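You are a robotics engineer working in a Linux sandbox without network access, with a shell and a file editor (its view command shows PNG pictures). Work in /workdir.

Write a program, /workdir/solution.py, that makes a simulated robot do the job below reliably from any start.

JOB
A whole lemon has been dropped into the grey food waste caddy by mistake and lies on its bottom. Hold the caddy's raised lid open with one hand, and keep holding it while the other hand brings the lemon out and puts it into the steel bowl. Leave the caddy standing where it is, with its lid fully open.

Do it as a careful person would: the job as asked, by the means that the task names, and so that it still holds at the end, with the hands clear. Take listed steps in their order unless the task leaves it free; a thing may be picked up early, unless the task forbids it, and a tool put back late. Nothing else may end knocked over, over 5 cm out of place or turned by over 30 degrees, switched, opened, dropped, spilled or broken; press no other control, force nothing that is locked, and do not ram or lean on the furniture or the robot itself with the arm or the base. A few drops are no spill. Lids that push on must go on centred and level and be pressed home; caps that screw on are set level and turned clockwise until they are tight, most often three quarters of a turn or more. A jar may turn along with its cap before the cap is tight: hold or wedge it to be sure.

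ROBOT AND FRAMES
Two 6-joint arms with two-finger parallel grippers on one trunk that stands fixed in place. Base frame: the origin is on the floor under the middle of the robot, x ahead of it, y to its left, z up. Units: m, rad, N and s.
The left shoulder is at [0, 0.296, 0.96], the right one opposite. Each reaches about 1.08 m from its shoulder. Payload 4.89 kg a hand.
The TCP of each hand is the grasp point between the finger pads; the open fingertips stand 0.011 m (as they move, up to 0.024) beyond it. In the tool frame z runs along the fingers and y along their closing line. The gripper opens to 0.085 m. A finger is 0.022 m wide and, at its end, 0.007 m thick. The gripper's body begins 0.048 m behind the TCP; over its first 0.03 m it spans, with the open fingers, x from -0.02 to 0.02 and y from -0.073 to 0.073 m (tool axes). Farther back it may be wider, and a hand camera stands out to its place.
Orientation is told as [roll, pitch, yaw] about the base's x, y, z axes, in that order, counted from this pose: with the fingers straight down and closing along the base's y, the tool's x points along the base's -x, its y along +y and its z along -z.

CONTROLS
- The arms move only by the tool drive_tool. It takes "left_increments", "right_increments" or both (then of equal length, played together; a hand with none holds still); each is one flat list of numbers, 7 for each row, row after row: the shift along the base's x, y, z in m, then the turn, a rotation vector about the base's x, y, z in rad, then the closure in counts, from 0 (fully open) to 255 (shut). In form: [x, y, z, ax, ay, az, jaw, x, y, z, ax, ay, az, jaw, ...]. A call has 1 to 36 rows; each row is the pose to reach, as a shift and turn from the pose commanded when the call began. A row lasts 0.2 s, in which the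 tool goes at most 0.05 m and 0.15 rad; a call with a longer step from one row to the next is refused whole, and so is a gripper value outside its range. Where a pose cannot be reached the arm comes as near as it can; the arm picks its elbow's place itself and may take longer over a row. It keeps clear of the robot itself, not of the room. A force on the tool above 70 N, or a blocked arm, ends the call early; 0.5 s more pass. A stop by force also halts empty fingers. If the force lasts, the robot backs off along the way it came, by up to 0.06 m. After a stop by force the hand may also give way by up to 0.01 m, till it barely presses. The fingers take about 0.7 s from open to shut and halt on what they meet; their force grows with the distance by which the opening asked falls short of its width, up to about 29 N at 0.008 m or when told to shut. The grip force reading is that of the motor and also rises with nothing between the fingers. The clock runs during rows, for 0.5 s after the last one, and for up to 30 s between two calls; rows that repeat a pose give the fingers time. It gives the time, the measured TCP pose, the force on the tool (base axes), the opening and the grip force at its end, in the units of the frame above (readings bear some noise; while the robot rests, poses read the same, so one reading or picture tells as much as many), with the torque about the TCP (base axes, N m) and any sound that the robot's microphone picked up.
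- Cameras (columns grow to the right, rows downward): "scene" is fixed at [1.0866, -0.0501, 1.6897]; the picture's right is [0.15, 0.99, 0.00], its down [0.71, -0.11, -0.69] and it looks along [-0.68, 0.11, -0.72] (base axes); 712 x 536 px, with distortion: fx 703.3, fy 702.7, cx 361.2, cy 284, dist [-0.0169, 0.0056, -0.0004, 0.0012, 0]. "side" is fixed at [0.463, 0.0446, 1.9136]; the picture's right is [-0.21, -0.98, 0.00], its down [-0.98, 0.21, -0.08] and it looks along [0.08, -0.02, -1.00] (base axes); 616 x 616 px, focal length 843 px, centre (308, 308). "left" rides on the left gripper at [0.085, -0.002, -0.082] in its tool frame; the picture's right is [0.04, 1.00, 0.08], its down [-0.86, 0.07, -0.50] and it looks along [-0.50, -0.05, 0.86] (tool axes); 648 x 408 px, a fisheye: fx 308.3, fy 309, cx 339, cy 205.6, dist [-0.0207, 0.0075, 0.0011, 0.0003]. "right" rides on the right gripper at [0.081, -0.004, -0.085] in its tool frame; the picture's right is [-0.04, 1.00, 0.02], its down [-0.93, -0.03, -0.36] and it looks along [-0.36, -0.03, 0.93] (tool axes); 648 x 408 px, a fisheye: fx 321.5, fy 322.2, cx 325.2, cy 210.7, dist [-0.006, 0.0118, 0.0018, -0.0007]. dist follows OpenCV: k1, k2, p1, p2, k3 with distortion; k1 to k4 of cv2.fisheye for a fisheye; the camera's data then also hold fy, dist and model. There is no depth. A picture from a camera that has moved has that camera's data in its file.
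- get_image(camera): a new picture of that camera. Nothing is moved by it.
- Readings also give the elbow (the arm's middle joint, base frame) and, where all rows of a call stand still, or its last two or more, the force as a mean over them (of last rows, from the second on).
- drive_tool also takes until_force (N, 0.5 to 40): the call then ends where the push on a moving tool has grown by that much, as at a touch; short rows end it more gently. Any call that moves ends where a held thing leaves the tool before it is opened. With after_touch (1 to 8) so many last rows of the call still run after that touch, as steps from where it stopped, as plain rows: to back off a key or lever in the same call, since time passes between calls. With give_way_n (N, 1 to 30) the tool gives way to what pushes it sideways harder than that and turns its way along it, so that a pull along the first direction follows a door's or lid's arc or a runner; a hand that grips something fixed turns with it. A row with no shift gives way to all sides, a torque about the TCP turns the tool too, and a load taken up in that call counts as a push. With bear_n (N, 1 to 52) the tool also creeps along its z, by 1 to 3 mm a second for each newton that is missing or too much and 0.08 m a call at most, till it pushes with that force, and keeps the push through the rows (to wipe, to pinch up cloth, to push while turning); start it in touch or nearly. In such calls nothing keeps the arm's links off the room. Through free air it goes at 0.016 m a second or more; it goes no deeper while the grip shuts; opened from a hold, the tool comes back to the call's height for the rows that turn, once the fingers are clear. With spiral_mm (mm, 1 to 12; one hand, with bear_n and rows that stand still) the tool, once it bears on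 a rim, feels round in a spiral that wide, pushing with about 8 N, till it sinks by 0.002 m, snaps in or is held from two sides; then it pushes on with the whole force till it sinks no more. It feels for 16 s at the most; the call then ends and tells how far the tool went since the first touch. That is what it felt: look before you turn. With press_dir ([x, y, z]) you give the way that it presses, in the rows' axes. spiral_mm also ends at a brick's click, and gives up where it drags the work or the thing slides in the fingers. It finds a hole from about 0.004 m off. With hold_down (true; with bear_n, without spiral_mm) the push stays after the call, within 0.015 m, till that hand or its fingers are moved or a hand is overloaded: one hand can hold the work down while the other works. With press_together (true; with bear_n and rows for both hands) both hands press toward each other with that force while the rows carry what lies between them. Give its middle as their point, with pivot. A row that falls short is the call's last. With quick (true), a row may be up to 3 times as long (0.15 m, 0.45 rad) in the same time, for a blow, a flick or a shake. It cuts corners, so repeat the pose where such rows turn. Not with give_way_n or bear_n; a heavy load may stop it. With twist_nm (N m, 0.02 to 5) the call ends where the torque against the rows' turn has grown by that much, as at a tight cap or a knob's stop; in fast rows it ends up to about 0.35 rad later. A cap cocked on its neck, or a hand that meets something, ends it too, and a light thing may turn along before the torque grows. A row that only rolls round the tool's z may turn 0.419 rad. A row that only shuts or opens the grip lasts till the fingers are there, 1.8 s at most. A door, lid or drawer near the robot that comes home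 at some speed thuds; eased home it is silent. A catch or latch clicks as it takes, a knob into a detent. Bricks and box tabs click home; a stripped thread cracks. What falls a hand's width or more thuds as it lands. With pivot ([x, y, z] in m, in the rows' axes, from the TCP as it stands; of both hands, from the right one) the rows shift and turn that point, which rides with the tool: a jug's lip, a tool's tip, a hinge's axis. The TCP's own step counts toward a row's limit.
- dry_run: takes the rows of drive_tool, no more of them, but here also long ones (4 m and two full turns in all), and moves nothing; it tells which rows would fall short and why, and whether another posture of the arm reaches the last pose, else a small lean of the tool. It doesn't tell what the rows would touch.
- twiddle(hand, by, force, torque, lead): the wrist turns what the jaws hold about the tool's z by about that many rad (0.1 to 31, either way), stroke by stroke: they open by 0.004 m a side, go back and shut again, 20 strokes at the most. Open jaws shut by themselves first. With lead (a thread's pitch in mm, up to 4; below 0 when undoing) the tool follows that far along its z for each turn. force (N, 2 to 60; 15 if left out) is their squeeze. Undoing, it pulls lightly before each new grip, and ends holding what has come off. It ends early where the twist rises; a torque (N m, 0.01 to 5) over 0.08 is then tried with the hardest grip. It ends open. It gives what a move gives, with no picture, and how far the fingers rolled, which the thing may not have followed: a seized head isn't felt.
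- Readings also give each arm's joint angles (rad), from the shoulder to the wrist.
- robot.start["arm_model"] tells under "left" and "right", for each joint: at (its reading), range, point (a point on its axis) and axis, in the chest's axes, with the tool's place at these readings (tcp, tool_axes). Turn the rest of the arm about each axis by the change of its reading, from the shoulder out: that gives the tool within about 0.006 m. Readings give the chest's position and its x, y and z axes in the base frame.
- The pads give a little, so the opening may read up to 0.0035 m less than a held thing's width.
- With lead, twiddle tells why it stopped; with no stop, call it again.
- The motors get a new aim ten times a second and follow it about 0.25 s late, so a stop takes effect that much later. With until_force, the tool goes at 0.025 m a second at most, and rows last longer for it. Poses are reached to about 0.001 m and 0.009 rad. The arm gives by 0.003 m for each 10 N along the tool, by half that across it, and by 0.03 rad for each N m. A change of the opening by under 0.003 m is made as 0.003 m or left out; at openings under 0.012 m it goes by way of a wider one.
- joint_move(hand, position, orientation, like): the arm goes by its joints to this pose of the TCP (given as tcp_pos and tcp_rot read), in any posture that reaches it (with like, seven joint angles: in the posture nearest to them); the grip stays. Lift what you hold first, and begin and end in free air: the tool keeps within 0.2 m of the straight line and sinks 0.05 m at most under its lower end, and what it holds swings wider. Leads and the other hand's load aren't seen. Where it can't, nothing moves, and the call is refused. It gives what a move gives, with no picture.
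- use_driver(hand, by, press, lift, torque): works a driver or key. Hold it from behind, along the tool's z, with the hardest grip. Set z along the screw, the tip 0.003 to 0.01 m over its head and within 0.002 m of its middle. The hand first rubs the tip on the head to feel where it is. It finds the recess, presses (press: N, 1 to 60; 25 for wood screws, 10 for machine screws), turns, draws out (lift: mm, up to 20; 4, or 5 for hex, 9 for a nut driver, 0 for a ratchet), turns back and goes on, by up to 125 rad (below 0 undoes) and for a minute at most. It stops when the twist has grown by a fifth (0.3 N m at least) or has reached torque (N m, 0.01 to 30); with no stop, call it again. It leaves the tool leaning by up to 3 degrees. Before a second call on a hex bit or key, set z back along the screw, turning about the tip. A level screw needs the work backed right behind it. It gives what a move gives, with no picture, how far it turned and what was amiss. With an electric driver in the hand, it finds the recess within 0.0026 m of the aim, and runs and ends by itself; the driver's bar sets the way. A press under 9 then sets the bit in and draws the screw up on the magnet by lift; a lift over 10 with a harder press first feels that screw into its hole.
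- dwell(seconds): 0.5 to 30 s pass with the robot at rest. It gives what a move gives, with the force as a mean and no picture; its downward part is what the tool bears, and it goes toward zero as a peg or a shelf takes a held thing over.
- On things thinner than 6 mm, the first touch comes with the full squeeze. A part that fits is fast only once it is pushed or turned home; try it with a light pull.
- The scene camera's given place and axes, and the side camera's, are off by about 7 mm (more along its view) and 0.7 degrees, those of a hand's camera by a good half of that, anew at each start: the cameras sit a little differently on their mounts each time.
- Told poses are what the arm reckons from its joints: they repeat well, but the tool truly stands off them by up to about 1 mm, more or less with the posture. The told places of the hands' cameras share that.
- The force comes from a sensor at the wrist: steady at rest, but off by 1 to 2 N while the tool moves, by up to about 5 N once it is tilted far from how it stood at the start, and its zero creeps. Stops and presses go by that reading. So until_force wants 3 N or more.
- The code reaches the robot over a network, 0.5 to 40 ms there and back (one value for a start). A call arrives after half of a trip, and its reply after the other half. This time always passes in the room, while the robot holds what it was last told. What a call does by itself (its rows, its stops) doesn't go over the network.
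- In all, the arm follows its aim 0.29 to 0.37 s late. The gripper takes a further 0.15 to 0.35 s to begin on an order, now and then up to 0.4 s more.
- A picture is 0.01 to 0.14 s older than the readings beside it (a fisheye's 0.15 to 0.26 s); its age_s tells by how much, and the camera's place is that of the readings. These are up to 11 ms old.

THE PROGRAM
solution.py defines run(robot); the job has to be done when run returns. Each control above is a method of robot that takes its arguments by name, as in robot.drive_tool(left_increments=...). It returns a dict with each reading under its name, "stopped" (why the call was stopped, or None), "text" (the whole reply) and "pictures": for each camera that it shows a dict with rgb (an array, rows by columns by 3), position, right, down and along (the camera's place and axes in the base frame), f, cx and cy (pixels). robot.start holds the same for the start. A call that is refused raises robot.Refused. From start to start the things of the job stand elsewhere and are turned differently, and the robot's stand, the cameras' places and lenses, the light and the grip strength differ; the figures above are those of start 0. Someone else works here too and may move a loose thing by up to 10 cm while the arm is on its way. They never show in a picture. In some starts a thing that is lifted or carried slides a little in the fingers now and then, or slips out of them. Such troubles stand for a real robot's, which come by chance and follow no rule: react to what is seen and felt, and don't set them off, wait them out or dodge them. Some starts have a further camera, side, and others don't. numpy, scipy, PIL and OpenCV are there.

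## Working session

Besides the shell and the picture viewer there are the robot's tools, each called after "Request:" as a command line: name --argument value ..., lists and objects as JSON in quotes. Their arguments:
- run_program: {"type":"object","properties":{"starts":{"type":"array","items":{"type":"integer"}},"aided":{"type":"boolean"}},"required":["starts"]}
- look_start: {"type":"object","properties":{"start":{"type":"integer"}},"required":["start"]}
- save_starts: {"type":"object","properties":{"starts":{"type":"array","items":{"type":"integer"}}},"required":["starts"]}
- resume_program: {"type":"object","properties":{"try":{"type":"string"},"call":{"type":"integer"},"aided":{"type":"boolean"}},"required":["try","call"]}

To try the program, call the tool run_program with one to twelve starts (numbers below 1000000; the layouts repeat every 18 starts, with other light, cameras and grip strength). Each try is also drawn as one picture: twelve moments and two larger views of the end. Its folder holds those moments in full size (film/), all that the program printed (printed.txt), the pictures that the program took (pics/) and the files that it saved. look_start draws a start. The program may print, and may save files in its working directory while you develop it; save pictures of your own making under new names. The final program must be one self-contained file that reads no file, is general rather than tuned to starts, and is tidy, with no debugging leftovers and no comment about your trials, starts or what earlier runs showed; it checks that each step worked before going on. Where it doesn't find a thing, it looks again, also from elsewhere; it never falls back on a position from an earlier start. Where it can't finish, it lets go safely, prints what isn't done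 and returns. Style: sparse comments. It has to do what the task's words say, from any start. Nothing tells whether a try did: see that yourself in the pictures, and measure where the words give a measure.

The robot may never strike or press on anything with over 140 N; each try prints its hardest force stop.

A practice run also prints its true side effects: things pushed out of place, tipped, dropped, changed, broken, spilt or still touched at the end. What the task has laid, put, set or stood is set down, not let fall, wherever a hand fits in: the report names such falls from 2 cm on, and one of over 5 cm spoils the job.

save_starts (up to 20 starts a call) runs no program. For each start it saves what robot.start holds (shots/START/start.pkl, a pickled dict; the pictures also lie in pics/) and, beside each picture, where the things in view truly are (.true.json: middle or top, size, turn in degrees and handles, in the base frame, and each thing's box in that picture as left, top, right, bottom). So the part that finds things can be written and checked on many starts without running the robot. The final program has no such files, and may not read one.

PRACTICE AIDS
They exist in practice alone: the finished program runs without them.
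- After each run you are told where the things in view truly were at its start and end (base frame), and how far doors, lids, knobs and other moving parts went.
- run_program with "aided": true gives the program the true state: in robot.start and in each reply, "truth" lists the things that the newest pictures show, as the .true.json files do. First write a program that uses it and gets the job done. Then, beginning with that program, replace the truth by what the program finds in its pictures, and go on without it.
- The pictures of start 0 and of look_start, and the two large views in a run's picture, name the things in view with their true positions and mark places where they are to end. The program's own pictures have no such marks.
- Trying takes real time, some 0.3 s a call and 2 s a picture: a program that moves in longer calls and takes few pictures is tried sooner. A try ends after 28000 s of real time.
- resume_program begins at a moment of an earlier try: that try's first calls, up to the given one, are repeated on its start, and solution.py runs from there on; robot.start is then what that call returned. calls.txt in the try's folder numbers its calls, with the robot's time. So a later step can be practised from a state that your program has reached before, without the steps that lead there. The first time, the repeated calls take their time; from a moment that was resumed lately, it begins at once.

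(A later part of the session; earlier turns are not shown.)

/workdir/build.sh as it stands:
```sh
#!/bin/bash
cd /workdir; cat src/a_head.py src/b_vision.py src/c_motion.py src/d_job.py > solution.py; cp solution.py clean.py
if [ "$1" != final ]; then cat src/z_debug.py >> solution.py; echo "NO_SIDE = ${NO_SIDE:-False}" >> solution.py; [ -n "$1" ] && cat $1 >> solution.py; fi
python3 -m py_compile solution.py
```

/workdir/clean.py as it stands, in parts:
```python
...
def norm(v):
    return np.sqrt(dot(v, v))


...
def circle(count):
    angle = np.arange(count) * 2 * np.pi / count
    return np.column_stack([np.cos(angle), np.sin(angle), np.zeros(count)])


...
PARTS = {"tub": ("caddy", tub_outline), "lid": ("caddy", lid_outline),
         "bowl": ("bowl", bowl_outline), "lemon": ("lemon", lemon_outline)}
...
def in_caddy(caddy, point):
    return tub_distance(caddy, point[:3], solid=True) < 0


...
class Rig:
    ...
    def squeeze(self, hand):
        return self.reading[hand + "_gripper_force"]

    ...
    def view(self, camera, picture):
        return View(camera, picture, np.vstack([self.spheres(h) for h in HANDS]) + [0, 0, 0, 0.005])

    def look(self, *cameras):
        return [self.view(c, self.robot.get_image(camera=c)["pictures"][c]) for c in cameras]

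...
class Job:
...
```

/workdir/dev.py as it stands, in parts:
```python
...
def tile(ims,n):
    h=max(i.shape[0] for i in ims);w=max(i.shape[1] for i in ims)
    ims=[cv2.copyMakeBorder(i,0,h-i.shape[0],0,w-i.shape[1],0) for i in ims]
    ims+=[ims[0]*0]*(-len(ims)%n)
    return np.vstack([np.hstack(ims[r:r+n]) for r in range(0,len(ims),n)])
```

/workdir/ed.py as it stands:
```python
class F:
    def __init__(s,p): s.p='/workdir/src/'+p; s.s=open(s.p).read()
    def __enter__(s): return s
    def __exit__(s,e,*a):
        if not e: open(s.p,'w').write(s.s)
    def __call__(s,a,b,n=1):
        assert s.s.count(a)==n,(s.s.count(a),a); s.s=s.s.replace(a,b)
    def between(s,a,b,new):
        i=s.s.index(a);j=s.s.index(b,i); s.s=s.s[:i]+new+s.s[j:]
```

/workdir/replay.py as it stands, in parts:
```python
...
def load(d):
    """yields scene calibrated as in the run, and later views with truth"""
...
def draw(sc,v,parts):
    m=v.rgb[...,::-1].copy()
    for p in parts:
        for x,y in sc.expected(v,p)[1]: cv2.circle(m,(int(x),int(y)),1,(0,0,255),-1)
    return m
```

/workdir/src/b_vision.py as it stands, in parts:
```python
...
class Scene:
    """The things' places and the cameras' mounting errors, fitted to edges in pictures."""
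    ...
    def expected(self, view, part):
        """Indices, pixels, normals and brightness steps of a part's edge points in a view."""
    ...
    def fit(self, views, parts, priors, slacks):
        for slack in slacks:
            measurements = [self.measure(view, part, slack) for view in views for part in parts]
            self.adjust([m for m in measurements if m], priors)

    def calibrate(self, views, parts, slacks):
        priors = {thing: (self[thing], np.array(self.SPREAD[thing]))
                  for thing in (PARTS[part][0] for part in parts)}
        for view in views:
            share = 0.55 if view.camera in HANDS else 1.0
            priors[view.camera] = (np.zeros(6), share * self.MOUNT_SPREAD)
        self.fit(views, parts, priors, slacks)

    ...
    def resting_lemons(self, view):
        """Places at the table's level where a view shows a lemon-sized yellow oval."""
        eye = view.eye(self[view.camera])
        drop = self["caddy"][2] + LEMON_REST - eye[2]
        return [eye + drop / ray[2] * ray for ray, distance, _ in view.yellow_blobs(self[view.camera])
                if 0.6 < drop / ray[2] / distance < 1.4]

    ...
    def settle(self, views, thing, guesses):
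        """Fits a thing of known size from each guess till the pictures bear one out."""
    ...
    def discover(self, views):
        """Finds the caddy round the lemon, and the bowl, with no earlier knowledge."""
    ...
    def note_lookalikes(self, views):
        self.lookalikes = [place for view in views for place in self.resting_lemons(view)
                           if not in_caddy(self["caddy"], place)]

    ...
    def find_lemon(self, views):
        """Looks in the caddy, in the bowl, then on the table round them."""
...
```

```bash
cd /workdir && python3 summ.py 018 019 && cut -c1-260 runs/019_start25/log.txt | sed -n 30,140p
```

```text
018_start20 t 134.9 caddy 3 bowl 1 lid (107.4, 108.0) L-B [ 15. -19.  -2.] | 5,0,1/54/11N 5,0,4/54/9N max 10.6 | 53:lemon[13,-18,-2]
019_start21 t 137.8 caddy 3 bowl 0 lid (107.5, 108.0) L-B [27. -2. -4.] | 5,0,1/55/10N 5,1,0/54/15N max 15.0 | 54:lemon[24,-10,-4]
019_start22 t 145.2 caddy 2 bowl 0 lid (107.8, 108.0) L-B [ 7. 12. -3.] | 3,0,-1/53/15N 4,-1,1/52/12N max 15.0 | 23:lemon[0,-8,2] 24:lemon[-11,0,-2] 58:lemon[9,5,-1]
019_start23 t 146.5 caddy 3 bowl 0 lid (107.3, 108.0) L-B [12. -7. -3.] | 3,0,-1/53/16N 4,0,0/53/14N max 15.9 | 24:lemon[-14,-4,1] 58:lemon[9,-9,-2]
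019_start24 t 153.9 caddy 3 bowl 0 lid (107.6, 108.0) L-B [12. -8. -3.] | 4,0,2/53/15N 5,-1,3/52/14N max 14.6 | 23:lemon[-12,-5,0] 41:STOP row 3 (right hand): the held thing left the tool; the commanded pose is now the 58:lemon[9,-10,-2]
019_start25 t 192.3 caddy 3 bowl 1 lid (107.6, 108.0) L-B [ 2.  6. -3.] | 8,0,1/56/9N 8,0,1/55/14N max 13.6 | 23:lemon[-10,-7,0] 71:lemon[5,6,-6]
019_start26 t 204.8 caddy 2 bowl 1 lid (107.9, 108.0) L-B [ 20. -14.  -4.] | -1,1,0/63/14N -6,0,0/54/9N max 15.1 | 24:lemon[-12,-6,0] 38:STOP row 3 (right hand): the held thing left the tool; the commanded pose is now the 76:lemon[15,-11,-8]
019_start27 t 154.3 caddy 3 bowl 0 lid (107.5, 108.0) L-B [  8. -11.  -4.] | 4,0,1/54/14N 3,-1,2/54/14N max 14.5 | 26:lemon[-13,-5,0] 59:lemon[7,-10,-3]
019_start28 t 172.5 caddy 2 bowl 0 lid (107.6, 108.0) L-B [-1.  6. -3.] | 6,-1,0/54/12N 6,0,2/53/11N max 12.8 | 23:lemon[-3,-8,1] 24:lemon[-10,2,-1] 41:STOP row 3 (right hand): the held thing left the tool; the commanded pose is now the
019_start29 t 143.5 caddy 3 bowl 0 lid (107.5, 108.0) L-B [12. -7. -3.] | 5,0,0/53/20N 4,-1,1/52/19N max 20.3 | 24:lemon[-7,-6,0] 58:lemon[10,-10,-1]
019_start30 t 145.0 caddy 1 bowl 0 lid (107.8, 108.0) L-B [ 2. -7. -3.] | 3,0,1/53/15N 5,0,3/52/13N max 15.0 | 24:lemon[-12,-6,0] 57:lemon[3,-8,-2]
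019_start31 t 142.1 caddy 2 bowl 1 lid (107.4, 108.0) L-B [13. -9. -4.] | 4,0,0/55/10N 6,1,-1/53/12N max 14.9 | 54:lemon[5,-16,-2] 55:lemon[10,4,-1]
019_start32 t 144.6 caddy 3 bowl 0 lid (107.3, 108.0) L-B [ 4. -7. -4.] | 5,-1,0/53/16N 5,-1,0/53/16N max 15.8 | 23:lemon[-1,-8,3] 24:lemon[-12,2,-2] 58:lemon[4,-7,-2]
  settle 0.1s -> True caddy [0.6494, -0.13, 0.8414, 0.0156, 1.0598, 1.8916] left:0.77 right:0.80
20 48.2 left 12 [0.6477, 0.0382, 1.2245] jaw 0.0 0.0852 0.1 F [1.7, 0.3, -0.1] [0.6, 0.4, 0.2] 
  settle 0.1s -> True caddy [0.6493, -0.1301, 0.8414, 0.0168, 1.0598, 1.8854] right:0.80
22 50.4 left 3 [0.6476, 0.0382, 1.2247] jaw 165.0 0.0304 0.2 F [1.4, 0.3, -0.4] [0.8, 0.5, 0.4] 
23 52.3 left 3 [0.6476, 0.0381, 1.224] jaw 240.0 0.0128 28.0 F [1.4, -0.3, -0.2] [0.5, 0.5, 0.3] 
    TRUE caddy lid [0.647, 0.011, 1.14] 108.0
    TRUE lemon [0.639, -0.137, 0.875] -85.0 23 [0.831, 0.92]
    TRUE ste caddy [0.649, -0.13, 0.943] 1.0 0 [0.842, 1.044]
  pick 3.5s -> (([0.6425, -0.1397, 1.1083] R[-1, 6, 47]) ([0.642, -0.1399, 0.8744] R[-1, 6, 47]) 0.0110) 
  route 0.0s -> (([0.6425, -0.1397, 1.1083] R[-1, 6, 47])) 
24 60.7 right 21 [0.6422, -0.1399, 1.1081] jaw 0.0 0.0852 0.1 F [1.6, -0.3, 0.0] [0.0, -0.3, 0.4] 
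    TRUE lemon [0.637, -0.136, 0.875] -84.0 27 [0.829, 0.921]
    TRUE ste caddy [0.649, -0.129, 0.943] 1.0 0 [0.842, 1.043]
  settle 0.1s -> True caddy [0.6483, -0.1281, 0.8414, 0.0147, 1.0598, 1.8854] right:0.82
  settle 0.0s -> True lemon [0.6421, -0.1341, 0.8744, 1.2736, 1.1246] right:0.62
  settle 0.0s -> True lemon [0.6422, -0.1339, 0.8744, 1.2868, 1.1246] right:0.62
  pick 3.6s -> (([0.6401, -0.1352, 1.1083] R[0, 10, 65]) ([0.6419, -0.1338, 0.8744] R[0, 10, 65]) 0.0110) 
  route 0.0s -> (([0.6401, -0.1352, 1.1083] R[0, 10, 65])) 
28 68.8 right 5 [0.6403, -0.1354, 1.1083] jaw 0.0 0.0852 0.1 F [1.8, 0.0, -0.3] [-0.7, -0.5, -0.4] 
    TRUE ste caddy [0.649, -0.128, 0.943] 1.0 0 [0.842, 1.043]
  settle 0.1s -> True caddy [0.6486, -0.1281, 0.8414, 0.0133, 1.0598, 1.8854] right:0.84
  settle 0.0s -> True lemon [0.6426, -0.1343, 0.8744, 1.2827, 1.1246] right:0.62
30 77.7 right 28 [0.6414, -0.1332, 0.9296] jaw 0.0 0.0852 0.1 F [1.4, 1.2, -0.1] [-0.3, -0.6, 0.2] 
    TRUE caddy lid [0.647, 0.011, 1.14] 107.9
    TRUE lemon [0.637, -0.135, 0.875] -84.0 27 [0.829, 0.921]
  settle 0.1s -> False lemon [0.6426, -0.1343, 0.8744, 1.2827, 1.1246] right:0.55
  settle 0.1s -> False lemon [0.6426, -0.1343, 0.8744, 1.2827, 1.1246] right:0.55
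32 81.7 right 15 [0.6397, -0.1356, 1.1077] jaw 0.0 0.0852 0.0 F [1.3, 1.5, 0.1] [-0.1, -0.4, -0.4] 
  settle 0.0s -> True lemon [0.6426, -0.1335, 0.8744, 1.2844, 1.1246] right:0.62
  pick 3.1s -> (([0.6416, -0.1338, 1.1083] R[0, 10, 65]) ([0.6424, -0.1334, 0.8744] R[0, 10, 65]) 0.0110) 
  route 0.0s -> (([0.6416, -0.1338, 1.1083] R[0, 10, 65])) 
35 88.5 right 2 [0.6421, -0.1342, 1.1086] jaw 0.0 0.0852 0.0 F [1.9, 0.9, 0.0] [-1.0, -0.8, 0.0] 
  settle 0.1s -> True caddy [0.6487, -0.1273, 0.8414, 0.0161, 1.0598, 1.8854] right:0.85
  settle 0.0s -> True lemon [0.6428, -0.1334, 0.8744, 1.2902, 1.1246] right:0.62
37 97.5 right 28 [0.6423, -0.1335, 0.9299] jaw 0.0 0.0852 0.1 F [1.0, 2.1, 1.1] [0.2, -0.4, 0.3] 
  settle 0.1s -> False lemon [0.6428, -0.1334, 0.8744, 1.2902, 1.1246] right:0.55
  settle 0.1s -> False lemon [0.6428, -0.1334, 0.8744, 1.2902, 1.1246] right:0.55
39 101.5 right 15 [0.6416, -0.1337, 1.1082] jaw 0.0 0.0852 0.1 F [1.8, 1.6, 0.1] [-0.6, -0.5, -0.5] 
    TRUE caddy lid [0.647, 0.012, 1.14] 107.9
  settle 0.0s -> True lemon [0.6426, -0.1329, 0.8744, 1.2977, 1.1246] right:0.62
  pick 3.3s -> (([0.6419, -0.1331, 1.1083] R[0, 10, 66]) ([0.6423, -0.1328, 0.8744] R[0, 10, 66]) 0.0110) 
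  route 0.0s -> (([0.6419, -0.1331, 1.1083] R[0, 10, 66])) 
42 108.5 right 2 [0.6415, -0.1336, 1.1081] jaw 0.0 0.0852 0.0 F [2.3, 2.2, 0.9] [-0.5, -0.7, -0.4] 
  settle 0.1s -> True caddy [0.6489, -0.1272, 0.8414, 0.0171, 1.0598, 1.8854] right:0.85
  settle 0.0s -> True lemon [0.6426, -0.1328, 0.8744, 1.2994, 1.1246] right:0.62
44 117.4 right 28 [0.6421, -0.1325, 0.9299] jaw 0.0 0.0852 0.0 F [1.9, 1.8, 0.1] [-0.7, -0.8, -0.1] 
    TRUE caddy lid [0.647, 0.012, 1.14] 107.8
    TRUE ste caddy [0.649, -0.127, 0.943] 1.0 0 [0.842, 1.043]
  settle 0.0s -> True lemon [0.6402, -0.133, 0.8743, 1.4301, 1.1246] right:0.59
46 120.9 right 10 [0.6424, -0.1323, 0.8741] jaw 0.0 0.0852 0.1 F [2.2, 2.1, 1.4] [-0.4, -0.4, 0.3] 
47 122.5 right 3 [0.6424, -0.1323, 0.8742] jaw 30.0 0.0751 0.1 F [1.5, 1.6, -0.2] [-0.3, -0.3, 0.4] 
    TRUE lemon [0.637, -0.134, 0.875] -84.0 27 [0.829, 0.921]
49 124.8 right 3 [0.6425, -0.1323, 0.8742] jaw 39.0 0.0721 0.0 F [2.0, 2.2, 0.5] [-0.4, -0.2, 0.1] 
50 126.1 right 3 [0.6424, -0.1323, 0.8742] jaw 48.0 0.0692 0.1 F [2.0, 2.2, 0.9] [-0.4, -0.4, 0.1] 
51 127.4 right 3 [0.6424, -0.1323, 0.8742] jaw 57.0 0.0665 0.1 F [1.6, 1.5, -0.4] [-0.5, -0.2, 0.1] 
    TRUE lemon [0.638, -0.135, 0.875] -84.0 26 [0.829, 0.921]
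52 128.7 right 3 [0.6424, -0.1323, 0.8742] jaw 66.0 0.0632 0.9 F [2.1, 2.4, 1.0] [-0.7, -0.2, 0.4] 
    TRUE lemon [0.639, -0.136, 0.875] -84.0 27 [0.829, 0.921]
53 130.0 right 3 [0.6424, -0.1322, 0.8742] jaw 75.0 0.0604 0.8 F [0.6, 2.8, 1.9] [0.0, -0.3, 0.3] 
    TRUE caddy lid [0.647, 0.012, 1.14] 107.9
    TRUE lemon [0.64, -0.137, 0.875] -87.0 27 [0.829, 0.921]
54 131.7 right 3 [0.6425, -0.1322, 0.8744] jaw 84.0 0.0576 3.2 F [2.5, 1.0, -0.3] [-0.2, -0.2, 0.4] 
    TRUE lemon [0.639, -0.139, 0.875] -91.0 28 [0.829, 0.921]
    TRUE ste caddy [0.649, -0.128, 0.943] 1.0 0 [0.842, 1.043]
55 133.3 right 3 [0.6425, -0.1321, 0.8746] jaw 93.0 0.0564 8.9 F [2.1, 1.4, -0.3] [-0.3, 0.1, 0.3] 
    TRUE lemon [0.639, -0.139, 0.875] -91.0 27 [0.829, 0.921]
56 135.0 right 3 [0.6425, -0.1318, 0.8746] jaw 102.0 0.0553 13.6 F [2.2, 1.1, -0.5] [0.2, 0.5, 2.3] 
    TRUE lemon [0.639, -0.139, 0.875] -92.0 28 [0.829, 0.921]
  settle 0.1s -> False lemon [0.6425, -0.1318, 0.8746, 1.4301, 1.1246] right:0.54
  settle 0.1s -> False lemon [0.6425, -0.1318, 0.8746, 1.4301, 1.1246] right:0.54
58 139.8 right 19 [0.6416, -0.1335, 1.1075] jaw 102.0 0.0553 13.4 F [1.4, 1.9, 0.3] [-0.3, -0.4, -1.7] 
    TRUE lemon [0.639, -0.141, 1.108] -92.0 28 [1.062, 1.153]
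  settle 0.1s -> True bowl [0.5742, 0.3714, 0.8421, 1.001] left:0.65 scene:0.84 side:0.88
  place 1.6s -> (([0.5454, 0.3692, 0.9864] R[0, -15, 56]) ([0.5792, 0.3781, 0.8751] R[0, -15, 56]) 0.0090) 
  route 4.7s -> (([0.4475, -0.0593, 1.1325] R[-9, -27, 62]) ([0.4578, 0.2911, 1.0078] R[-31, -17, 58]) ([0.5454, 0.3692, 0.9864] R[0, -15, 56])) 
    TRUE caddy lid [0.647, 0.012, 1.14] 107.8
    TRUE ste caddy [0.649, -0.127, 0.943] 1.0 0 [0.842, 1.043]
64 156.3 right 36 [0.5316, 0.356, 0.99] jaw 102.0 0.0553 13.0 F [1.6, 2.2, 1.1] [-0.9, 0.8, -1.0] 
    TRUE lemon [0.528, 0.35, 0.987] -96.0 52 [0.93, 1.044]
65 157.6 right 3 [0.5456, 0.3694, 0.9859] jaw 102.0 0.0553 13.2 F [1.4, 2.3, 1.3] [0.0, 0.0, -1.1] 
    TRUE lemon [0.542, 0.363, 0.983] -97.0 49 [0.926, 1.04]
    TRUE lemon [0.542, 0.364, 0.983] -97.0 49 [0.926, 1.04]
  settle 0.1s -> True bowl [0.573, 0.3716, 0.8419, 0.9987] right:0.81 left:0.00
69 163.5 right 14 [0.5709, 0.3761, 0.9038] jaw 102.0 0.0553 13.6 F [1.7, 1.7, 0.0] [0.3, 0.2, -1.1] 
    TRUE lemon [0.567, 0.37, 0.901] -97.0 49 [0.844, 0.958]
70 166.2 right 17 [0.5756, 0.3772, 0.8826] jaw 102.0 0.0547 11.4 F [1.1, 0.8, 0.1] [0.1, -0.3, -1.1] stopped in row 11 (right hand): the force on the tool changed by as much as was asked; the commanded pose now lies on the row's line, as far along as the tool 
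    TRUE lemon [0.571, 0.371, 0.881] -104.0 37 [0.828, 0.934]
    TRUE raps bowl [0.574, 0.371, 0.878] -11.0 0 [0.842, 0.914]
71 168.1 right 3 [0.5756, 0.3773, 0.8828] jaw 30.0 0.0748 0.0 F [2.0, 1.1, -0.2] [0.1, -0.4, 0.2] 
    TRUE lemon [0.576, 0.377, 0.875] -108.0 27 [0.829, 0.921]
72 170.8 right 10 [0.5453, 0.3688, 0.986] jaw 30.0 0.0748 0.0 F [1.7, 1.5, 0.2] [0.4, 0.4, -0.2] 
  settle 0.0s -> False lemon [0.5455, 0.3695, 0.9862, 1.4301, 1.1246] right:0.06
  settle 0.1s -> True bowl [0.5731, 0.3717, 0.8419, 0.999] left:0.00 right:0.86
  route 4.0s -> (([0.4561, 0.3004, 1.0079] R[-25, -23, 39]) ([0.4702, -0.0319, 1.1496] R[-1, -31, 13]) ([0.562, -0.1466, 1.2226] R[6, -29, -2])) 
76 181.8 right 30 [0.5618, -0.1459, 1.2232] jaw 30.0 0.0748 0.1 F [1.3, 1.7, 0.4] [-1.1, -0.2, -1.0] 
    TRUE caddy lid [0.647, 0.012, 1.141] 107.6
77 183.8 left 3 [0.6475, 0.0386, 1.2245] jaw 30.0 0.0751 0.1 F [1.6, 0.9, -0.1] [-1.1, 0.0, -0.8] 
    TRUE caddy lid [0.647, 0.013, 1.14] 108.0
78 185.9 left 7 [0.6467, 0.059, 1.2892] jaw 30.0 0.0751 0.0 F [1.0, 0.5, -0.9] [-1.3, -0.2, -0.5] 
  settle 0.1s -> True caddy [0.6491, -0.1259, 0.8414, 0.0147, 1.0598, 1.8892] left:0.83 right:0.85
  route 0.0s -> (([0.368, -0.1227, 1.2512] R[0, 0, 0])) 
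81 188.6 right 9 [0.3678, -0.1229, 1.2507] jaw 30.0 0.0748 0.0 F [1.3, 0.4, -0.9] [0.3, 0.0, 0.4] 
  route 0.0s -> (([0.323, 0.2147, 1.3509] R[0, 0, 0])) 
82 192.3 left 15 [0.3226, 0.2145, 1.3506] jaw 30.0 0.0751 0.0 F [0.5, 0.4, -0.5] [0.3, 0.0, 0.1] 
```

```bash
cd /workdir && cat pics.py replay.py; grep -n -B4 -A6 "left the tool" runs/019_start24/log.txt runs/019_start28/log.txt runs/019_start26/log.txt | cut -c10-250
```

```text
import sys,glob
from dev import *
def pics(run,idx,n=3,sz=(540,340)):
    L=pickle.load(open(glob.glob(f'/workdir/runs/{run}/log.pkl')[0],'rb'));ims=[]
    for i,(nm,k,r) in enumerate(L):
        if nm=='get_image' and (not idx or i in idx):
            m=cv2.resize(r['pictures'][k['camera']]['rgb'][...,::-1],sz,interpolation=cv2.INTER_AREA);cv2.putText(m,f"{i} {k['camera']}",(5,20),0,.6,(0,0,255),2);ims.append(m)
    return ims
if __name__=='__main__': cv2.imwrite('/tmp/a.jpg',tile(pics(sys.argv[1],list(map(int,sys.argv[2:]))),3))
import sys,glob,time; sys.path.insert(0,'/workdir')
from dev import *
import clean as S
class Fake:
    def __init__(s,start): s.start=start
def load(d):
    """yields scene calibrated as in the run, and later views with truth"""
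    L=pickle.load(open(f'/workdir/runs/{d}/log.pkl','rb'))
    job=S.Job(Fake(L[0][2]));rig,sc=job.rig,job.scene;out=[];T={};views=[rig.view(*e) for e in L[0][2]['pictures'].items()];n0=len(views)
    for i,(nm,k,r) in enumerate(L):
        for t in r.get('truth') or []: T[t['name']]=t
        if nm in('drive_tool','dwell'):
            rig.reading=r
            for h in S.HANDS:
                pass
        if nm=='get_image':
            v=rig.view(k['camera'],r['pictures'][k['camera']]);v.rgb=r['pictures'][k['camera']]['rgb']
            if len(views)<n0+7:
                views.append(v)
                if len(views)==n0+2 and not sc.discover(views): views=[];n0=len(rig.fixed_cameras);sc=job.scene=S.Scene(L[0][2]['pictures'])
                if len(views)==n0+7: sc.calibrate(views,list(S.PARTS),(.012,.004,0)); sc.note_lookalikes(views)
            else: out.append((i,v,dict(T),rig.pose('right'),rig.squeeze('right')>3,rig.reading))
    return job,out
def draw(sc,v,parts):
    m=v.rgb[...,::-1].copy()
    for p in parts:
        for x,y in sc.expected(v,p)[1]: cv2.circle(m,(int(x),int(y)),1,(0,0,255),-1)
    return m
start24/log.txt-64-39 92.0 right 3 [0.6153, -0.2184, 0.8708] jaw 75.0 0.06 0.1 F [0.7, 2.1, 1.2] [-0.1, 0.1, 0.5] 
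start24/log.txt-65-    TRUE lemon [0.613, -0.214, 0.87] -90.0 26 [0.824, 0.916]
start24/log.txt-66-40 93.3 right 3 [0.6153, -0.2184, 0.8709] jaw 84.0 0.0571 0.1 F [0.5, 1.5, 0.2] [-0.1, -0.2, 0.5] 
start24/log.txt-67-    TRUE lemon [0.614, -0.214, 0.87] -91.0 25 [0.825, 0.915]
start24/log.txt:68:41 95.2 right 3 [0.6151, -0.2183, 0.8704] jaw 93.0 0.0563 0.5 F [1.3, 1.2, -0.2] [0.0, -0.2, 0.2] stopped in row 3 (right hand): the held thing left the tool; the commanded pose is now the measured one
start24/log.txt-69-    TRUE lemon [0.614, -0.214, 0.87] -90.0 26 [0.824, 0.916]
start24/log.txt-70-42 96.9 right 3 [0.6151, -0.2183, 0.8709] jaw 102.0 0.0539 7.2 F [0.5, 1.6, 0.4] [-0.1, 0.0, 2.9] 
start24/log.txt-71-    TRUE lemon [0.615, -0.214, 0.87] -91.0 25 [0.825, 0.915]
start24/log.txt-72-43 98.6 right 3 [0.6151, -0.2182, 0.8711] jaw 111.0 0.0528 14.6 F [1.2, 0.9, -0.4] [0.0, 0.2, 0.4] 
start24/log.txt-73-    TRUE ste caddy [0.625, -0.208, 0.927] -5.0 0 [0.838, 1.016]
start24/log.txt-74-  settle 0.0s -> True lemon [0.6155, -0.2151, 0.8704, -1.719, 1.005] right:0.71

start28/log.txt-71-    TRUE lemon [0.592, -0.26, 0.866] -90.0 27 [0.82, 0.912]
start28/log.txt-72-    TRUE ste caddy [0.603, -0.256, 0.923] -6.0 0 [0.833, 1.013]
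start28/log.txt-73-40 99.2 right 3 [0.5937, -0.2656, 0.8655] jaw 84.0 0.0572 0.0 F [0.2, 0.5, 0.4] [0.5, -0.2, 1.2] 
start28/log.txt-74-    TRUE lemon [0.593, -0.26, 0.866] -90.0 26 [0.82, 0.911]
start28/log.txt:75:41 101.1 right 3 [0.5936, -0.2655, 0.8654] jaw 93.0 0.0551 2.7 F [0.4, 1.6, 1.5] [0.4, -0.8, 1.0] stopped in row 3 (right hand): the held thing left the tool; the commanded pose is now the measured one
start28/log.txt-76-    TRUE lemon [0.594, -0.26, 0.866] -90.0 26 [0.82, 0.911]
start28/log.txt-77-42 102.6 right 3 [0.5938, -0.2655, 0.8658] jaw 102.0 0.0537 12.8 F [0.4, 0.5, 0.6] [1.5, -0.3, 2.1] 
start28/log.txt-78-  settle 0.0s -> True lemon [0.5944, -0.2609, 0.8656, 1.4799, 0.9979] right:0.69
start28/log.txt-79-44 106.7 right 17 [0.5904, -0.2731, 1.0779] jaw 102.0 0.0537 12.3 F [0.2, 0.9, 0.4] [0.4, 0.0, -1.0] 
start28/log.txt-80-    TRUE caddy lid [0.616, -0.132, 1.101] 107.7
start28/log.txt-81-    TRUE lemon [0.59, -0.267, 1.078] -90.0 26 [1.032, 1.123]

start26/log.txt-62-36 94.1 right 3 [0.6098, -0.1574, 0.875] jaw 48.0 0.0692 0.0 F [-1.1, 0.3, -0.2] [0.7, 0.9, -0.6] 
start26/log.txt-63-    TRUE lemon [0.608, -0.155, 0.876] -83.0 27 [0.83, 0.922]
start26/log.txt-64-37 95.4 right 3 [0.6098, -0.1574, 0.875] jaw 57.0 0.0664 0.7 F [-2.1, 0.4, -0.3] [0.5, 1.1, -0.7] 
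start26/log.txt-65-    TRUE lemon [0.609, -0.156, 0.876] -84.0 27 [0.83, 0.922]
start26/log.txt:66:38 97.2 right 3 [0.6099, -0.157, 0.8753] jaw 66.0 0.0664 0.8 F [-1.7, 0.4, -0.5] [0.6, 1.5, -0.6] stopped in row 3 (right hand): the held thing left the tool; the commanded pose is now the measured one
start26/log.txt-67-39 99.6 right 3 [0.61, -0.1568, 0.8761] jaw 75.0 0.0633 15.1 F [-0.6, -0.1, 0.8] [0.0, 1.1, 3.3] 
start26/log.txt-68-  settle 0.0s -> True lemon [0.6088, -0.1592, 0.8755, 1.4226, 1.0027] right:0.85
start26/log.txt-69-  relaying 3.1s -> (([0.6237, -0.1478, 1.0829] R[0, 14, 0]) ([0.6238, -0.1479, 0.8762] R[0, 14, 0])) 
start26/log.txt-70-41 108.2 right 24 [0.6234, -0.1478, 0.8772] jaw 75.0 0.0633 14.4 F [-1.4, 0.6, -0.3] [0.2, 0.0, -2.2] 
start26/log.txt-71-    TRUE caddy lid [0.618, -0.027, 1.104] 107.9
start26/log.txt-72-    TRUE lemon [0.624, -0.147, 0.877] -137.0 28 [0.831, 0.924]
```

```bash
cd /workdir && cat > /tmp/t1.py <<'E'
import sys; sys.path.insert(0,'/workdir')
from replay import *
job,out=load('019_start25'); sc=job.scene
print(sc['lemon'])
ims=[]
for i,v,T,pose,held,rd in out:
    if v.camera=='right' and i in (21,25,29,31,45,57):
        ok=sc.find_lemon([v]); print(i,ok,np.round(sc['lemon'],4),T['lemon']['centre'],T['lemon'].get('size'),T['lemon']['yaw'])
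        ims.append(draw(sc,v,['lemon']))
cv2.imwrite('/tmp/a.jpg',tile(ims,3))
E
python3 /tmp/t1.py
```

```text
[ 0.63923479 -0.13921552  0.88164313  0.01800069  1.03151506]
21 True [ 0.649  -0.1337  0.8743  1.5602  1.0315] [0.649, -0.13, 0.875] [0.084, 0.058, 0.057] -89.0
25 True [ 0.6375 -0.1381  0.8743  1.6154  1.0315] [0.637, -0.136, 0.875] [0.084, 0.058, 0.057] -84.0
29 True [ 0.6379 -0.138   0.8744  1.5714  1.0315] [0.637, -0.136, 0.875] [0.084, 0.058, 0.057] -84.0
31 True [ 0.637  -0.1375  0.8743  1.6225  1.0315] [0.637, -0.135, 0.875] [0.084, 0.058, 0.057] -84.0
45 True [ 0.6374 -0.1364  0.8743  1.5739  1.0315] [0.637, -0.135, 0.875] [0.084, 0.058, 0.057] -84.0
57 True [ 0.639  -0.1417  0.8743  1.31    1.0315] [0.639, -0.139, 0.875] [0.084, 0.058, 0.057] -92.0
```

```bash
cd /workdir && cut -c1-260 runs/019_start25/log.txt | sed -n 1,30p; grep -h "calibrate" runs/019_start*/log.txt | awk '{print $NF}' | tr '\n' ' '
```

```text
    TRUE caddy lid [0.647, 0.009, 1.14] 108.0
    TRUE lemon [0.649, -0.13, 0.875] -89.0 0 [0.846, 0.903]
    TRUE raps bowl [0.574, 0.372, 0.878] -11.0 0 [0.842, 0.914]
    TRUE ste caddy [0.649, -0.13, 0.943] 1.0 0 [0.842, 1.043]
1 3.2 left 12 [0.5803, 0.2, 1.3402] jaw 0.0 0.0852 0.1 F [-0.6, 0.3, -0.3] [-0.2, 0.0, -0.1] 
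2 6.7 right 14 [0.5796, -0.2001, 1.3399] jaw 0.0 0.0852 0.1 F [-0.7, 0.4, 0.0] [-0.2, 0.1, 0.1] 
  calibrate 0.5s -> None lemon [0.65, -0.132, 0.8575, 0.0, 1.0] caddy [0.6466, -0.1314, 0.8409, 0.0167, 1.057, 1.8871]
  settle 0.2s -> True bowl [0.5719, 0.3696, 0.8405, 0.9959] scene:0.84 right:0.74 left:0.87 side:0.95 left:0.93 right:0.86
  settle 0.0s -> True lemon [0.6468, -0.1353, 0.8739, 0.0, 1.0] scene:0.64
  route 0.0s -> (([0.5033, -0.0014, 1.2472] R[0, -34, 0])) 
5 13.3 left 10 [0.5031, -0.0018, 1.2469] jaw 0.0 0.0852 0.0 F [1.3, 1.4, 0.5] [-0.2, -0.5, 0.6] 
  route 4.3s -> (([0.5919, 0.1424, 1.3211] R[0, -7, 2]) ([0.6264, 0.1629, 1.3144] R[0, -2, 1]) ([0.6391, 0.1686, 1.3123] R[0, 0, 0])) 
7 20.6 left 11 [0.639, 0.169, 1.3123] jaw 0.0 0.0852 0.0 F [-0.4, 0.0, -0.6] [-0.2, -0.4, 0.3] 
  route 0.0s -> (([0.6556, -0.1695, 1.1987] R[9, -18, 62])) 
8 24.2 right 15 [0.6563, -0.1694, 1.1983] jaw 0.0 0.0852 0.0 F [0.0, 0.2, -0.6] [1.2, 0.4, 0.4] 
  calibrate 0.8s -> None lemon [0.6396, -0.1405, 0.8799, 0.1277, 1.014] caddy [0.6482, -0.1302, 0.8408, 0.015, 1.0597, 1.8879] bowl [0.5733, 0.3717, 0.8406, 1.0012]
  route 0.0s -> (([0.5892, -0.146, 1.1919] R[6, -29, -2])) 
10 28.8 right 15 [0.5893, -0.1464, 1.1928] jaw 0.0 0.0852 0.1 F [0.0, 0.0, -0.2] [-1.2, -1.1, -0.9] 
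  calibrate 1.0s -> None lemon [0.6392, -0.1392, 0.881, 0.2463, 1.0358] caddy [0.6488, -0.1302, 0.8412, 0.0154, 1.0602, 1.8887] bowl [0.5737, 0.3717, 0.8413, 1.0012]
  route 0.0s -> (([0.7, -0.1537, 1.1942] R[9, 11, 1])) 
12 32.5 right 10 [0.699, -0.1536, 1.1936] jaw 0.0 0.0852 0.1 F [-0.2, 0.3, -0.3] [1.1, 0.5, 0.3] 
  calibrate 1.1s -> None lemon [0.6409, -0.1417, 0.8782, 0.5401, 1.0677] caddy [0.6488, -0.1302, 0.8414, 0.0153, 1.06, 1.8893] bowl [0.5738, 0.3717, 0.8412, 1.0012]
  route 0.0s -> (([0.6503, -0.1815, 1.1961] R[1, 11, -86])) 
14 38.2 right 19 [0.6512, -0.1814, 1.1959] jaw 0.0 0.0852 0.1 F [0.1, 0.1, -0.7] [0.9, 0.9, 0.0] 
  calibrate 1.2s -> None lemon [0.6421, -0.14, 0.8753, 0.9692, 1.1246] caddy [0.649, -0.1301, 0.8414, 0.016, 1.0598, 1.8887] bowl [0.5738, 0.3717, 0.8419, 1.0006]
  route 0.0s -> (([0.6699, -0.1862, 1.1516] R[12, 12, -45])) 
16 42.2 right 10 [0.6697, -0.186, 1.1518] jaw 0.0 0.0852 0.0 F [0.4, -0.1, -0.4] [0.9, 0.3, 0.6] 
  route 0.0s -> (([0.646, 0.0586, 1.2895] R[-19, -14, 5])) 
17 44.0 left 6 [0.6455, 0.0584, 1.29] jaw 0.0 0.0852 0.0 F [1.9, 0.4, -0.6] [0.5, 0.3, 0.3] 
  settle 0.1s -> True caddy [0.6494, -0.13, 0.8414, 0.0156, 1.0598, 1.8916] left:0.77 right:0.80
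1.8848] 1.0014] 1.0017] 1.0008] 1.0007] 1.8854] 1.0027] 1.0026] 1.0026] 1.0025] 1.8907] 0.9991] 0.9993] 1.0001] 1.0003] 1.8872] 0.9989] 0.9986] 0.9987] 0.9988] 1.8871] 1.0012] 1.0012] 1.0012] 1.0006] 1.8812] 0.9992] 0.9991] 0.9991] 0.9991] 1.8889] 0.9976] 0.9978] 0.998] 0.998] 1.8819] 0.9965] 0.9962] 0.9969] 0.9968] 1.8906] 1.0023] 1.0029] 1.0034] 1.0035] 1.8923] 1.0005] 1.0001] 0.9997] 0.9998] 1.8859] 1.001] 1.0014] 1.0018] 1.0016] 1.8889] 1.002] 1.002] 1.002] 1.002] 
```

View /tmp/a.jpg

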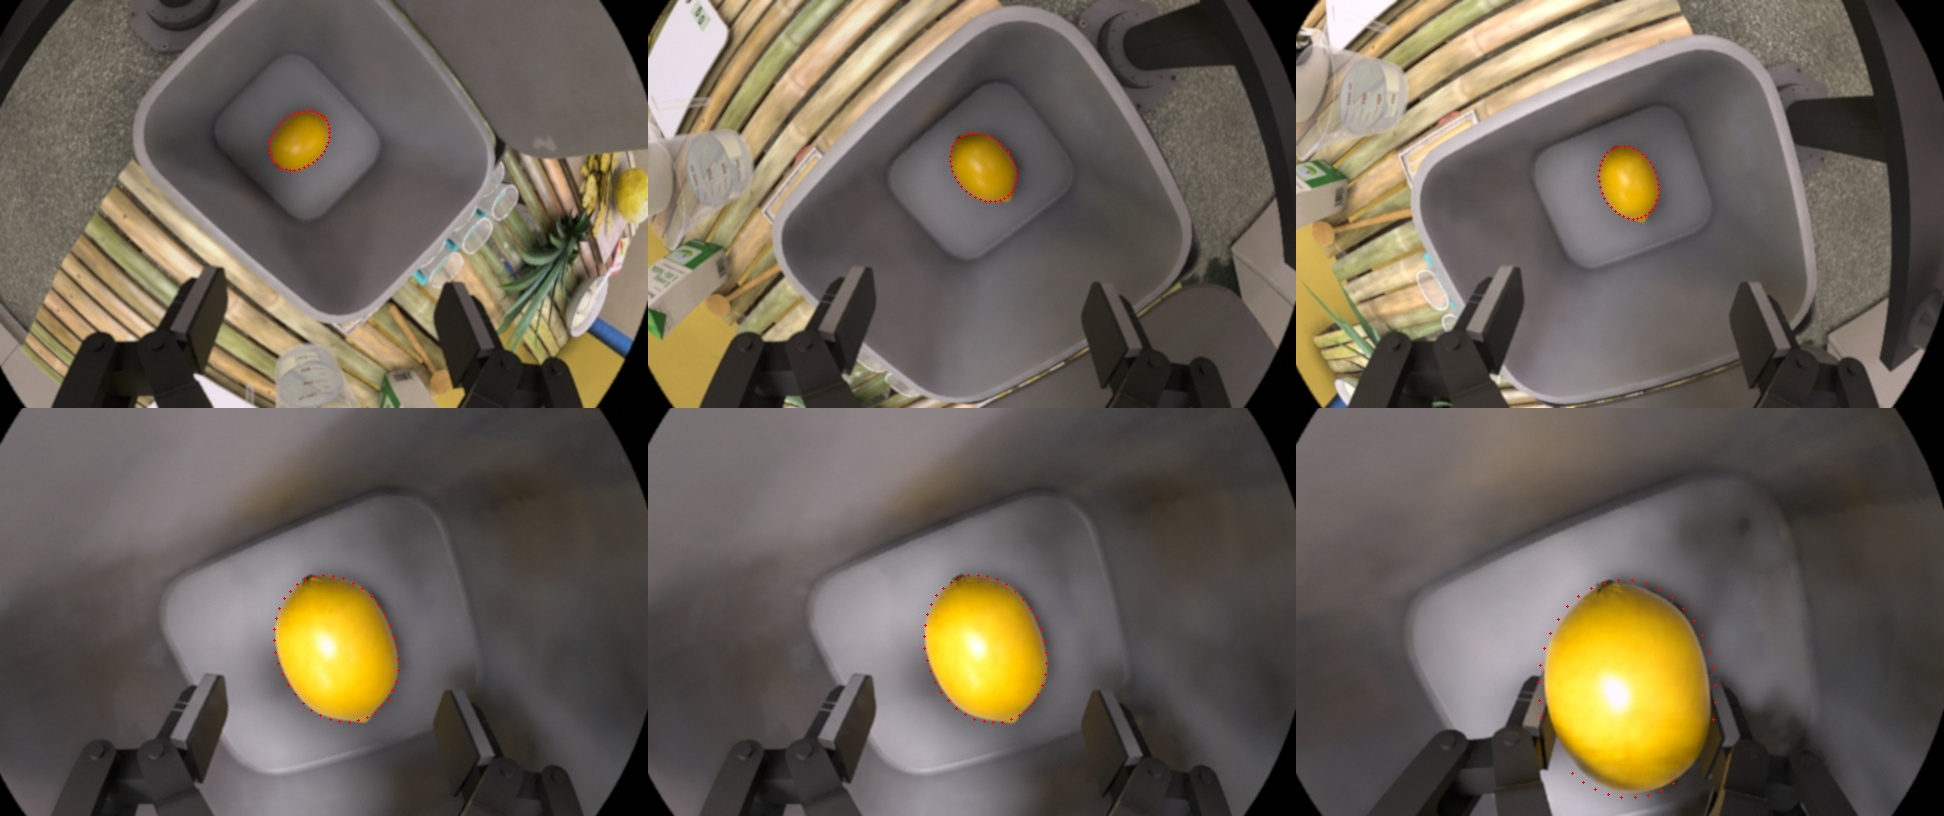

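```bash
cd /workdir && cat > /tmp/e.py <<'E'
import sys; sys.path.insert(0,'/workdir')
from ed import F
with F('b_vision.py') as f:
    f.between('    def settle(self, views, thing, guesses):','    def discover(','''    def settle(self, views, thing, guesses):
        """Fits a thing of known size from each guess and keeps the best, if it is borne out."""
        parts = [part for part in PARTS if PARTS[part][0] == thing]
        best, least = self.state.get(thing), self.ENOUGH[parts[0]]
        for guess in guesses:
            self.state[thing] = guess
            self.fit(views, parts, {thing: (guess, np.array(self.DRIFT[thing]))}, (0.012, 0.004, 0))
            support = self.support(views, parts[0])
            if support > least:
                best, least = self[thing], support
        self.state[thing] = best
        return least > self.ENOUGH[parts[0]]

''')
    f('''        return self.settle(views, "caddy", itertools.chain([known], fresh))''','''        return any(self.settle(views, "caddy", [guess]) for guess in itertools.chain([known], fresh))''')
    f('''        sightings = [(view, self.resting_lemons(view)) for view in views]
''','''        views = sorted(views, key=lambda view: norm(view.origin - self["lemon"][:3]))
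        sightings = [(view, self.resting_lemons(view)) for view in views]
''')
with F('d_job.py') as f:
    f('''            views += rig.look(self.picker)
            scene.calibrate(''','''            views += rig.look(self.picker)
            scene.find_lemon(views[-1:])
            scene.calibrate(''')
E
python3 /tmp/e.py && ./build.sh && cat > replay.py <<'E'
import sys,glob,time; sys.path.insert(0,'/workdir')
from dev import *
import clean as S
class Fake:
    def __init__(s,start): s.start=start
def load(d):
    """yields scene calibrated as in the run, and later views with truth"""
    L=pickle.load(open(f'/workdir/runs/{d}/log.pkl','rb'))
    job=S.Job(Fake(L[0][2]));rig,sc=job.rig,job.scene;out=[];T={};views=[rig.view(*e) for e in L[0][2]['pictures'].items()];n0=len(views)
    for i,(nm,k,r) in enumerate(L):
        for t in r.get('truth') or []: T[t['name']]=t
        if nm in('drive_tool','dwell'):
            rig.reading=r
        if nm=='get_image':
            v=rig.view(k['camera'],r['pictures'][k['camera']]);v.rgb=r['pictures'][k['camera']]['rgb']
            if len(views)<n0+7:
                views.append(v)
                if len(views)==n0+2 and not sc.discover(views): print('discover failed',d);views=[];n0=len(rig.fixed_cameras);sc=job.scene=S.Scene(L[0][2]['pictures'])
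                if len(views)>n0+3: sc.find_lemon(views[-1:]); sc.calibrate(views,list(S.PARTS),(.012,.004,0))
                if len(views)==n0+7: sc.note_lookalikes(views); job.T=dict(T); job.views=views
            else: out.append((i,v,dict(T),rig.pose('right'),rig.squeeze('right')>3,rig.reading))
    return job,out
def draw(sc,v,parts):
    m=v.rgb[...,::-1].copy()
    for p in parts:
        for x,y in sc.expected(v,p)[1]: cv2.circle(m,(int(x),int(y)),1,(0,0,255),-1)
    return m
E
cat > calib_check.py <<'E'
import os; os.environ['OMP_NUM_THREADS']='1'; os.environ['OPENBLAS_NUM_THREADS']='1'
from replay import *
from multiprocessing import Pool
def one(d):
    job,out=load(d); sc=job.scene; T=job.T
    def err(T):
        l=sc['lemon']; return np.round((l[:3]-T['lemon']['centre'])*1000).astype(int).tolist(), int((np.degrees(l[3])-T['lemon']['yaw']+90)%180-90)
    s=f"{d} size {T['lemon']['size'][0]} scale {sc['lemon'][4]:.3f} {err(T)} bowl {np.round((sc['bowl'][:2]-T['steel scraps bowl']['centre'][:2])*1000,1)} look {len(sc.lookalikes)} |"
    for i,v,T,pose,held,rd in out:
        if v.camera=='right' and S.in_caddy(sc['caddy'],np.array(T['lemon']['centre'])):
            ok=sc.find_lemon([v]); e=err(T); s+=f" {'H' if held else ''}{sc.support([v],'lemon'):.2f}{'' if ok else 'X'}({e[0][0]},{e[0][1]},{e[1]})"
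    return s
if __name__=='__main__':
    ds=[p.split('/')[-1] for a in sys.argv[1:] for p in sorted(glob.glob(f'/workdir/runs/{a}_start*'))]
    with Pool(4) as p:
        for s in p.imap(one,ds): print(s,flush=True)
E
nproc; time python3 calib_check.py 017 018 019
```

```text
2
017_start0 size 0.084 scale 1.001 ([0, -4, 1], 3) bowl [ 0.3 -0.2] look 0 | 0.95(0,-3,2) 0.95(-1,-3,2) 0.92(-1,-4,2) 0.86(0,-4,2) 0.78(0,-3,2) H0.75(-1,-3,3) 0.92(2,-3,3) 0.92(2,-3,0) 0.87(3,-3,1) 0.81(2,-2,0) H0.76(3,-2,0)
017_start10 size 0.084 scale 0.998 ([-1, -6, -1], 3) bowl [-0.8 -2. ] look 2 | 0.95(-1,-5,2) 0.95(-1,-5,2) 0.92(-1,-5,3) 0.85(-1,-5,3) 0.75(-1,-4,4) H0.71(-1,-5,2) 0.92(3,-4,2) 0.91(3,-4,0) 0.85(3,-3,1) 0.77(2,-3,1) H0.70(2,-3,0)
017_start6 size 0.084 scale 1.004 ([-1, -4, 1], 3) bowl [-1.3  0.1] look 5 | 0.95(-2,-3,1) 0.95(-1,-4,1) 0.92(-1,-5,2) 0.87(0,-2,-5) 0.92(0,-3,-4) 0.92(0,-3,-3) 0.89(0,-2,-4) 0.82(1,-1,1) H0.78(0,-2,-6)
017_start8 size 0.084 scale 1.001 ([1, -4, 1], 2) bowl [0.6 0.2] look 3 | 0.94(1,-4,1) 0.94(0,-4,1) 0.91(0,-3,2) 0.84(0,-4,3) 0.75(-1,-3,3) H0.70(-1,-2,8) 0.91(3,-2,4) 0.91(3,-2,0) 0.86(2,-1,-1) 0.91(2,-1,-3) 0.91(3,-1,-3) 0.86(2,-1,-1) 0.79(2,0,0) H0.72(1,-1,0)
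018_start20 size 0.084 scale 1.007 ([1, -3, 0], 4) bowl [0.2 0.1] look 5 | 0.95(0,-3,2) 0.95(0,-3,2) 0.92(0,-4,1) 0.87(1,-3,3) H0.78(1,-3,5)
019_start21 size 0.084 scale 0.996 ([1, -4, 2], 3) bowl [-0.6 -0.1] look 9 | 0.92(1,-4,2) 0.93(1,-4,2) 0.89(1,-3,1) 0.82(2,-4,1) H0.69(2,-2,1)
019_start22 size 0.084 scale 0.997 ([0, -3, 1], 2) bowl [-0.5  0.2] look 12 | 0.94(0,-2,1) 0.94(0,-2,1) 0.91(0,-1,-3) 0.91(0,-1,-4) 0.91(1,-2,-5) 0.88(1,-1,-3) H0.77(0,0,-2)
019_start23 size 0.084 scale 1.009 ([0, -3, 0], 4) bowl [1.1 1.1] look 4 | 0.95(-1,-3,2) 0.95(-1,-3,2) 0.93(1,-3,-3) 0.93(1,-3,-3) 0.93(0,-2,-3) 0.90(1,-2,-2) H0.83(1,-2,-4)
019_start24 size 0.084 scale 1.014 ([-1, -3, 0], 3) bowl [-0.1  0.2] look 5 | 0.94(-1,-3,1) 0.94(-1,-3,1) 0.91(0,-2,-4) 0.91(0,-2,-4) 0.92(1,-2,-4) 0.87(1,-2,-4) H0.72(0,-1,-8)
019_start25 size 0.084 scale 0.994 ([0, -4, 0], 2) bowl [-0.1 -0.3] look 10 | 0.93(0,-4,1) 0.93(0,-4,1) 0.91(1,-3,-4) 0.91(1,-2,-4) 0.91(1,-3,-5) 0.90(0,-3,-4) 0.91(1,-3,-4) 0.91(1,-3,-4) 0.91(0,-2,-4) 0.91(1,-2,-4) 0.91(1,-2,-4) 0.91(0,-2,-3) H0.85(-1,-2,-3)
019_start26 size 0.084 scale 1.002 ([0, -4, 1], 2) bowl [-0.1 -0.1] look 2 | 0.95(0,-4,2) 0.95(0,-4,2) 0.92(0,-1,-3) 0.92(0,-2,-3) 0.94(0,-2,-4) 0.93(0,-3,-1) H0.85(0,-3,-14) 0.93(-2,-1,-8) 0.94(-2,-1,-7) 0.94(-4,-3,-9) H0.90(-2,-3,-8)
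019_start27 size 0.084 scale 0.997 ([0, -4, 1], 3) bowl [-0.2  0.1] look 6 | 0.92(-1,-4,2) 0.92(-1,-4,2) 0.89(0,-5,-1) 0.84(0,-2,-3) 0.89(0,-3,-4) 0.89(0,-2,-4) 0.83(1,-2,-4) H0.72(0,-1,-5)
019_start28 size 0.084 scale 0.998 ([-1, -4, 0], 4) bowl [-0.4 -1.3] look 13 | 0.94(-1,-4,1) 0.94(-1,-4,1) 0.91(0,-2,-4) 0.91(0,-2,-4) 0.91(0,-2,-4) 0.86(1,-2,-4) H0.70(2,0,4)
019_start29 size 0.084 scale 1.012 ([0, -4, 1], 3) bowl [-0.4  0. ] look 5 | 0.94(0,-4,1) 0.94(0,-4,2) 0.91(1,-3,-2) 0.90(1,-3,-2) 0.91(1,-3,-2) 0.87(1,-2,-3) H0.76(0,-2,-8)
019_start30 size 0.084 scale 1.020 ([0, -4, 2], 4) bowl [ 0.5 -0.3] look 13 | 0.95(-1,-3,2) 0.95(-1,-3,2) 0.94(0,-2,-3) 0.94(1,-3,-3) 0.93(0,-3,-3) 0.90(1,-1,-4) H0.81(0,0,-10)
019_start31 size 0.084 scale 0.998 ([0, -3, 1], 1) bowl [-0.8  1. ] look 4 | 0.92(0,-3,0) 0.93(0,-3,0) 0.89(0,-4,0) 0.82(1,-3,0) H0.66(1,-2,6)
019_start32 size 0.084 scale 1.013 ([-1, -4, 2], 3) bowl [-0.5 -0.5] look 13 | 0.94(-1,-4,1) 0.94(-1,-4,1) 0.92(1,-2,-4) 0.91(1,-3,-4) 0.92(0,-2,-4) 0.88(0,-2,-5) H0.77(2,-2,0)
real	1m42.801s
user	3m10.114s
sys	0m2.102s
```

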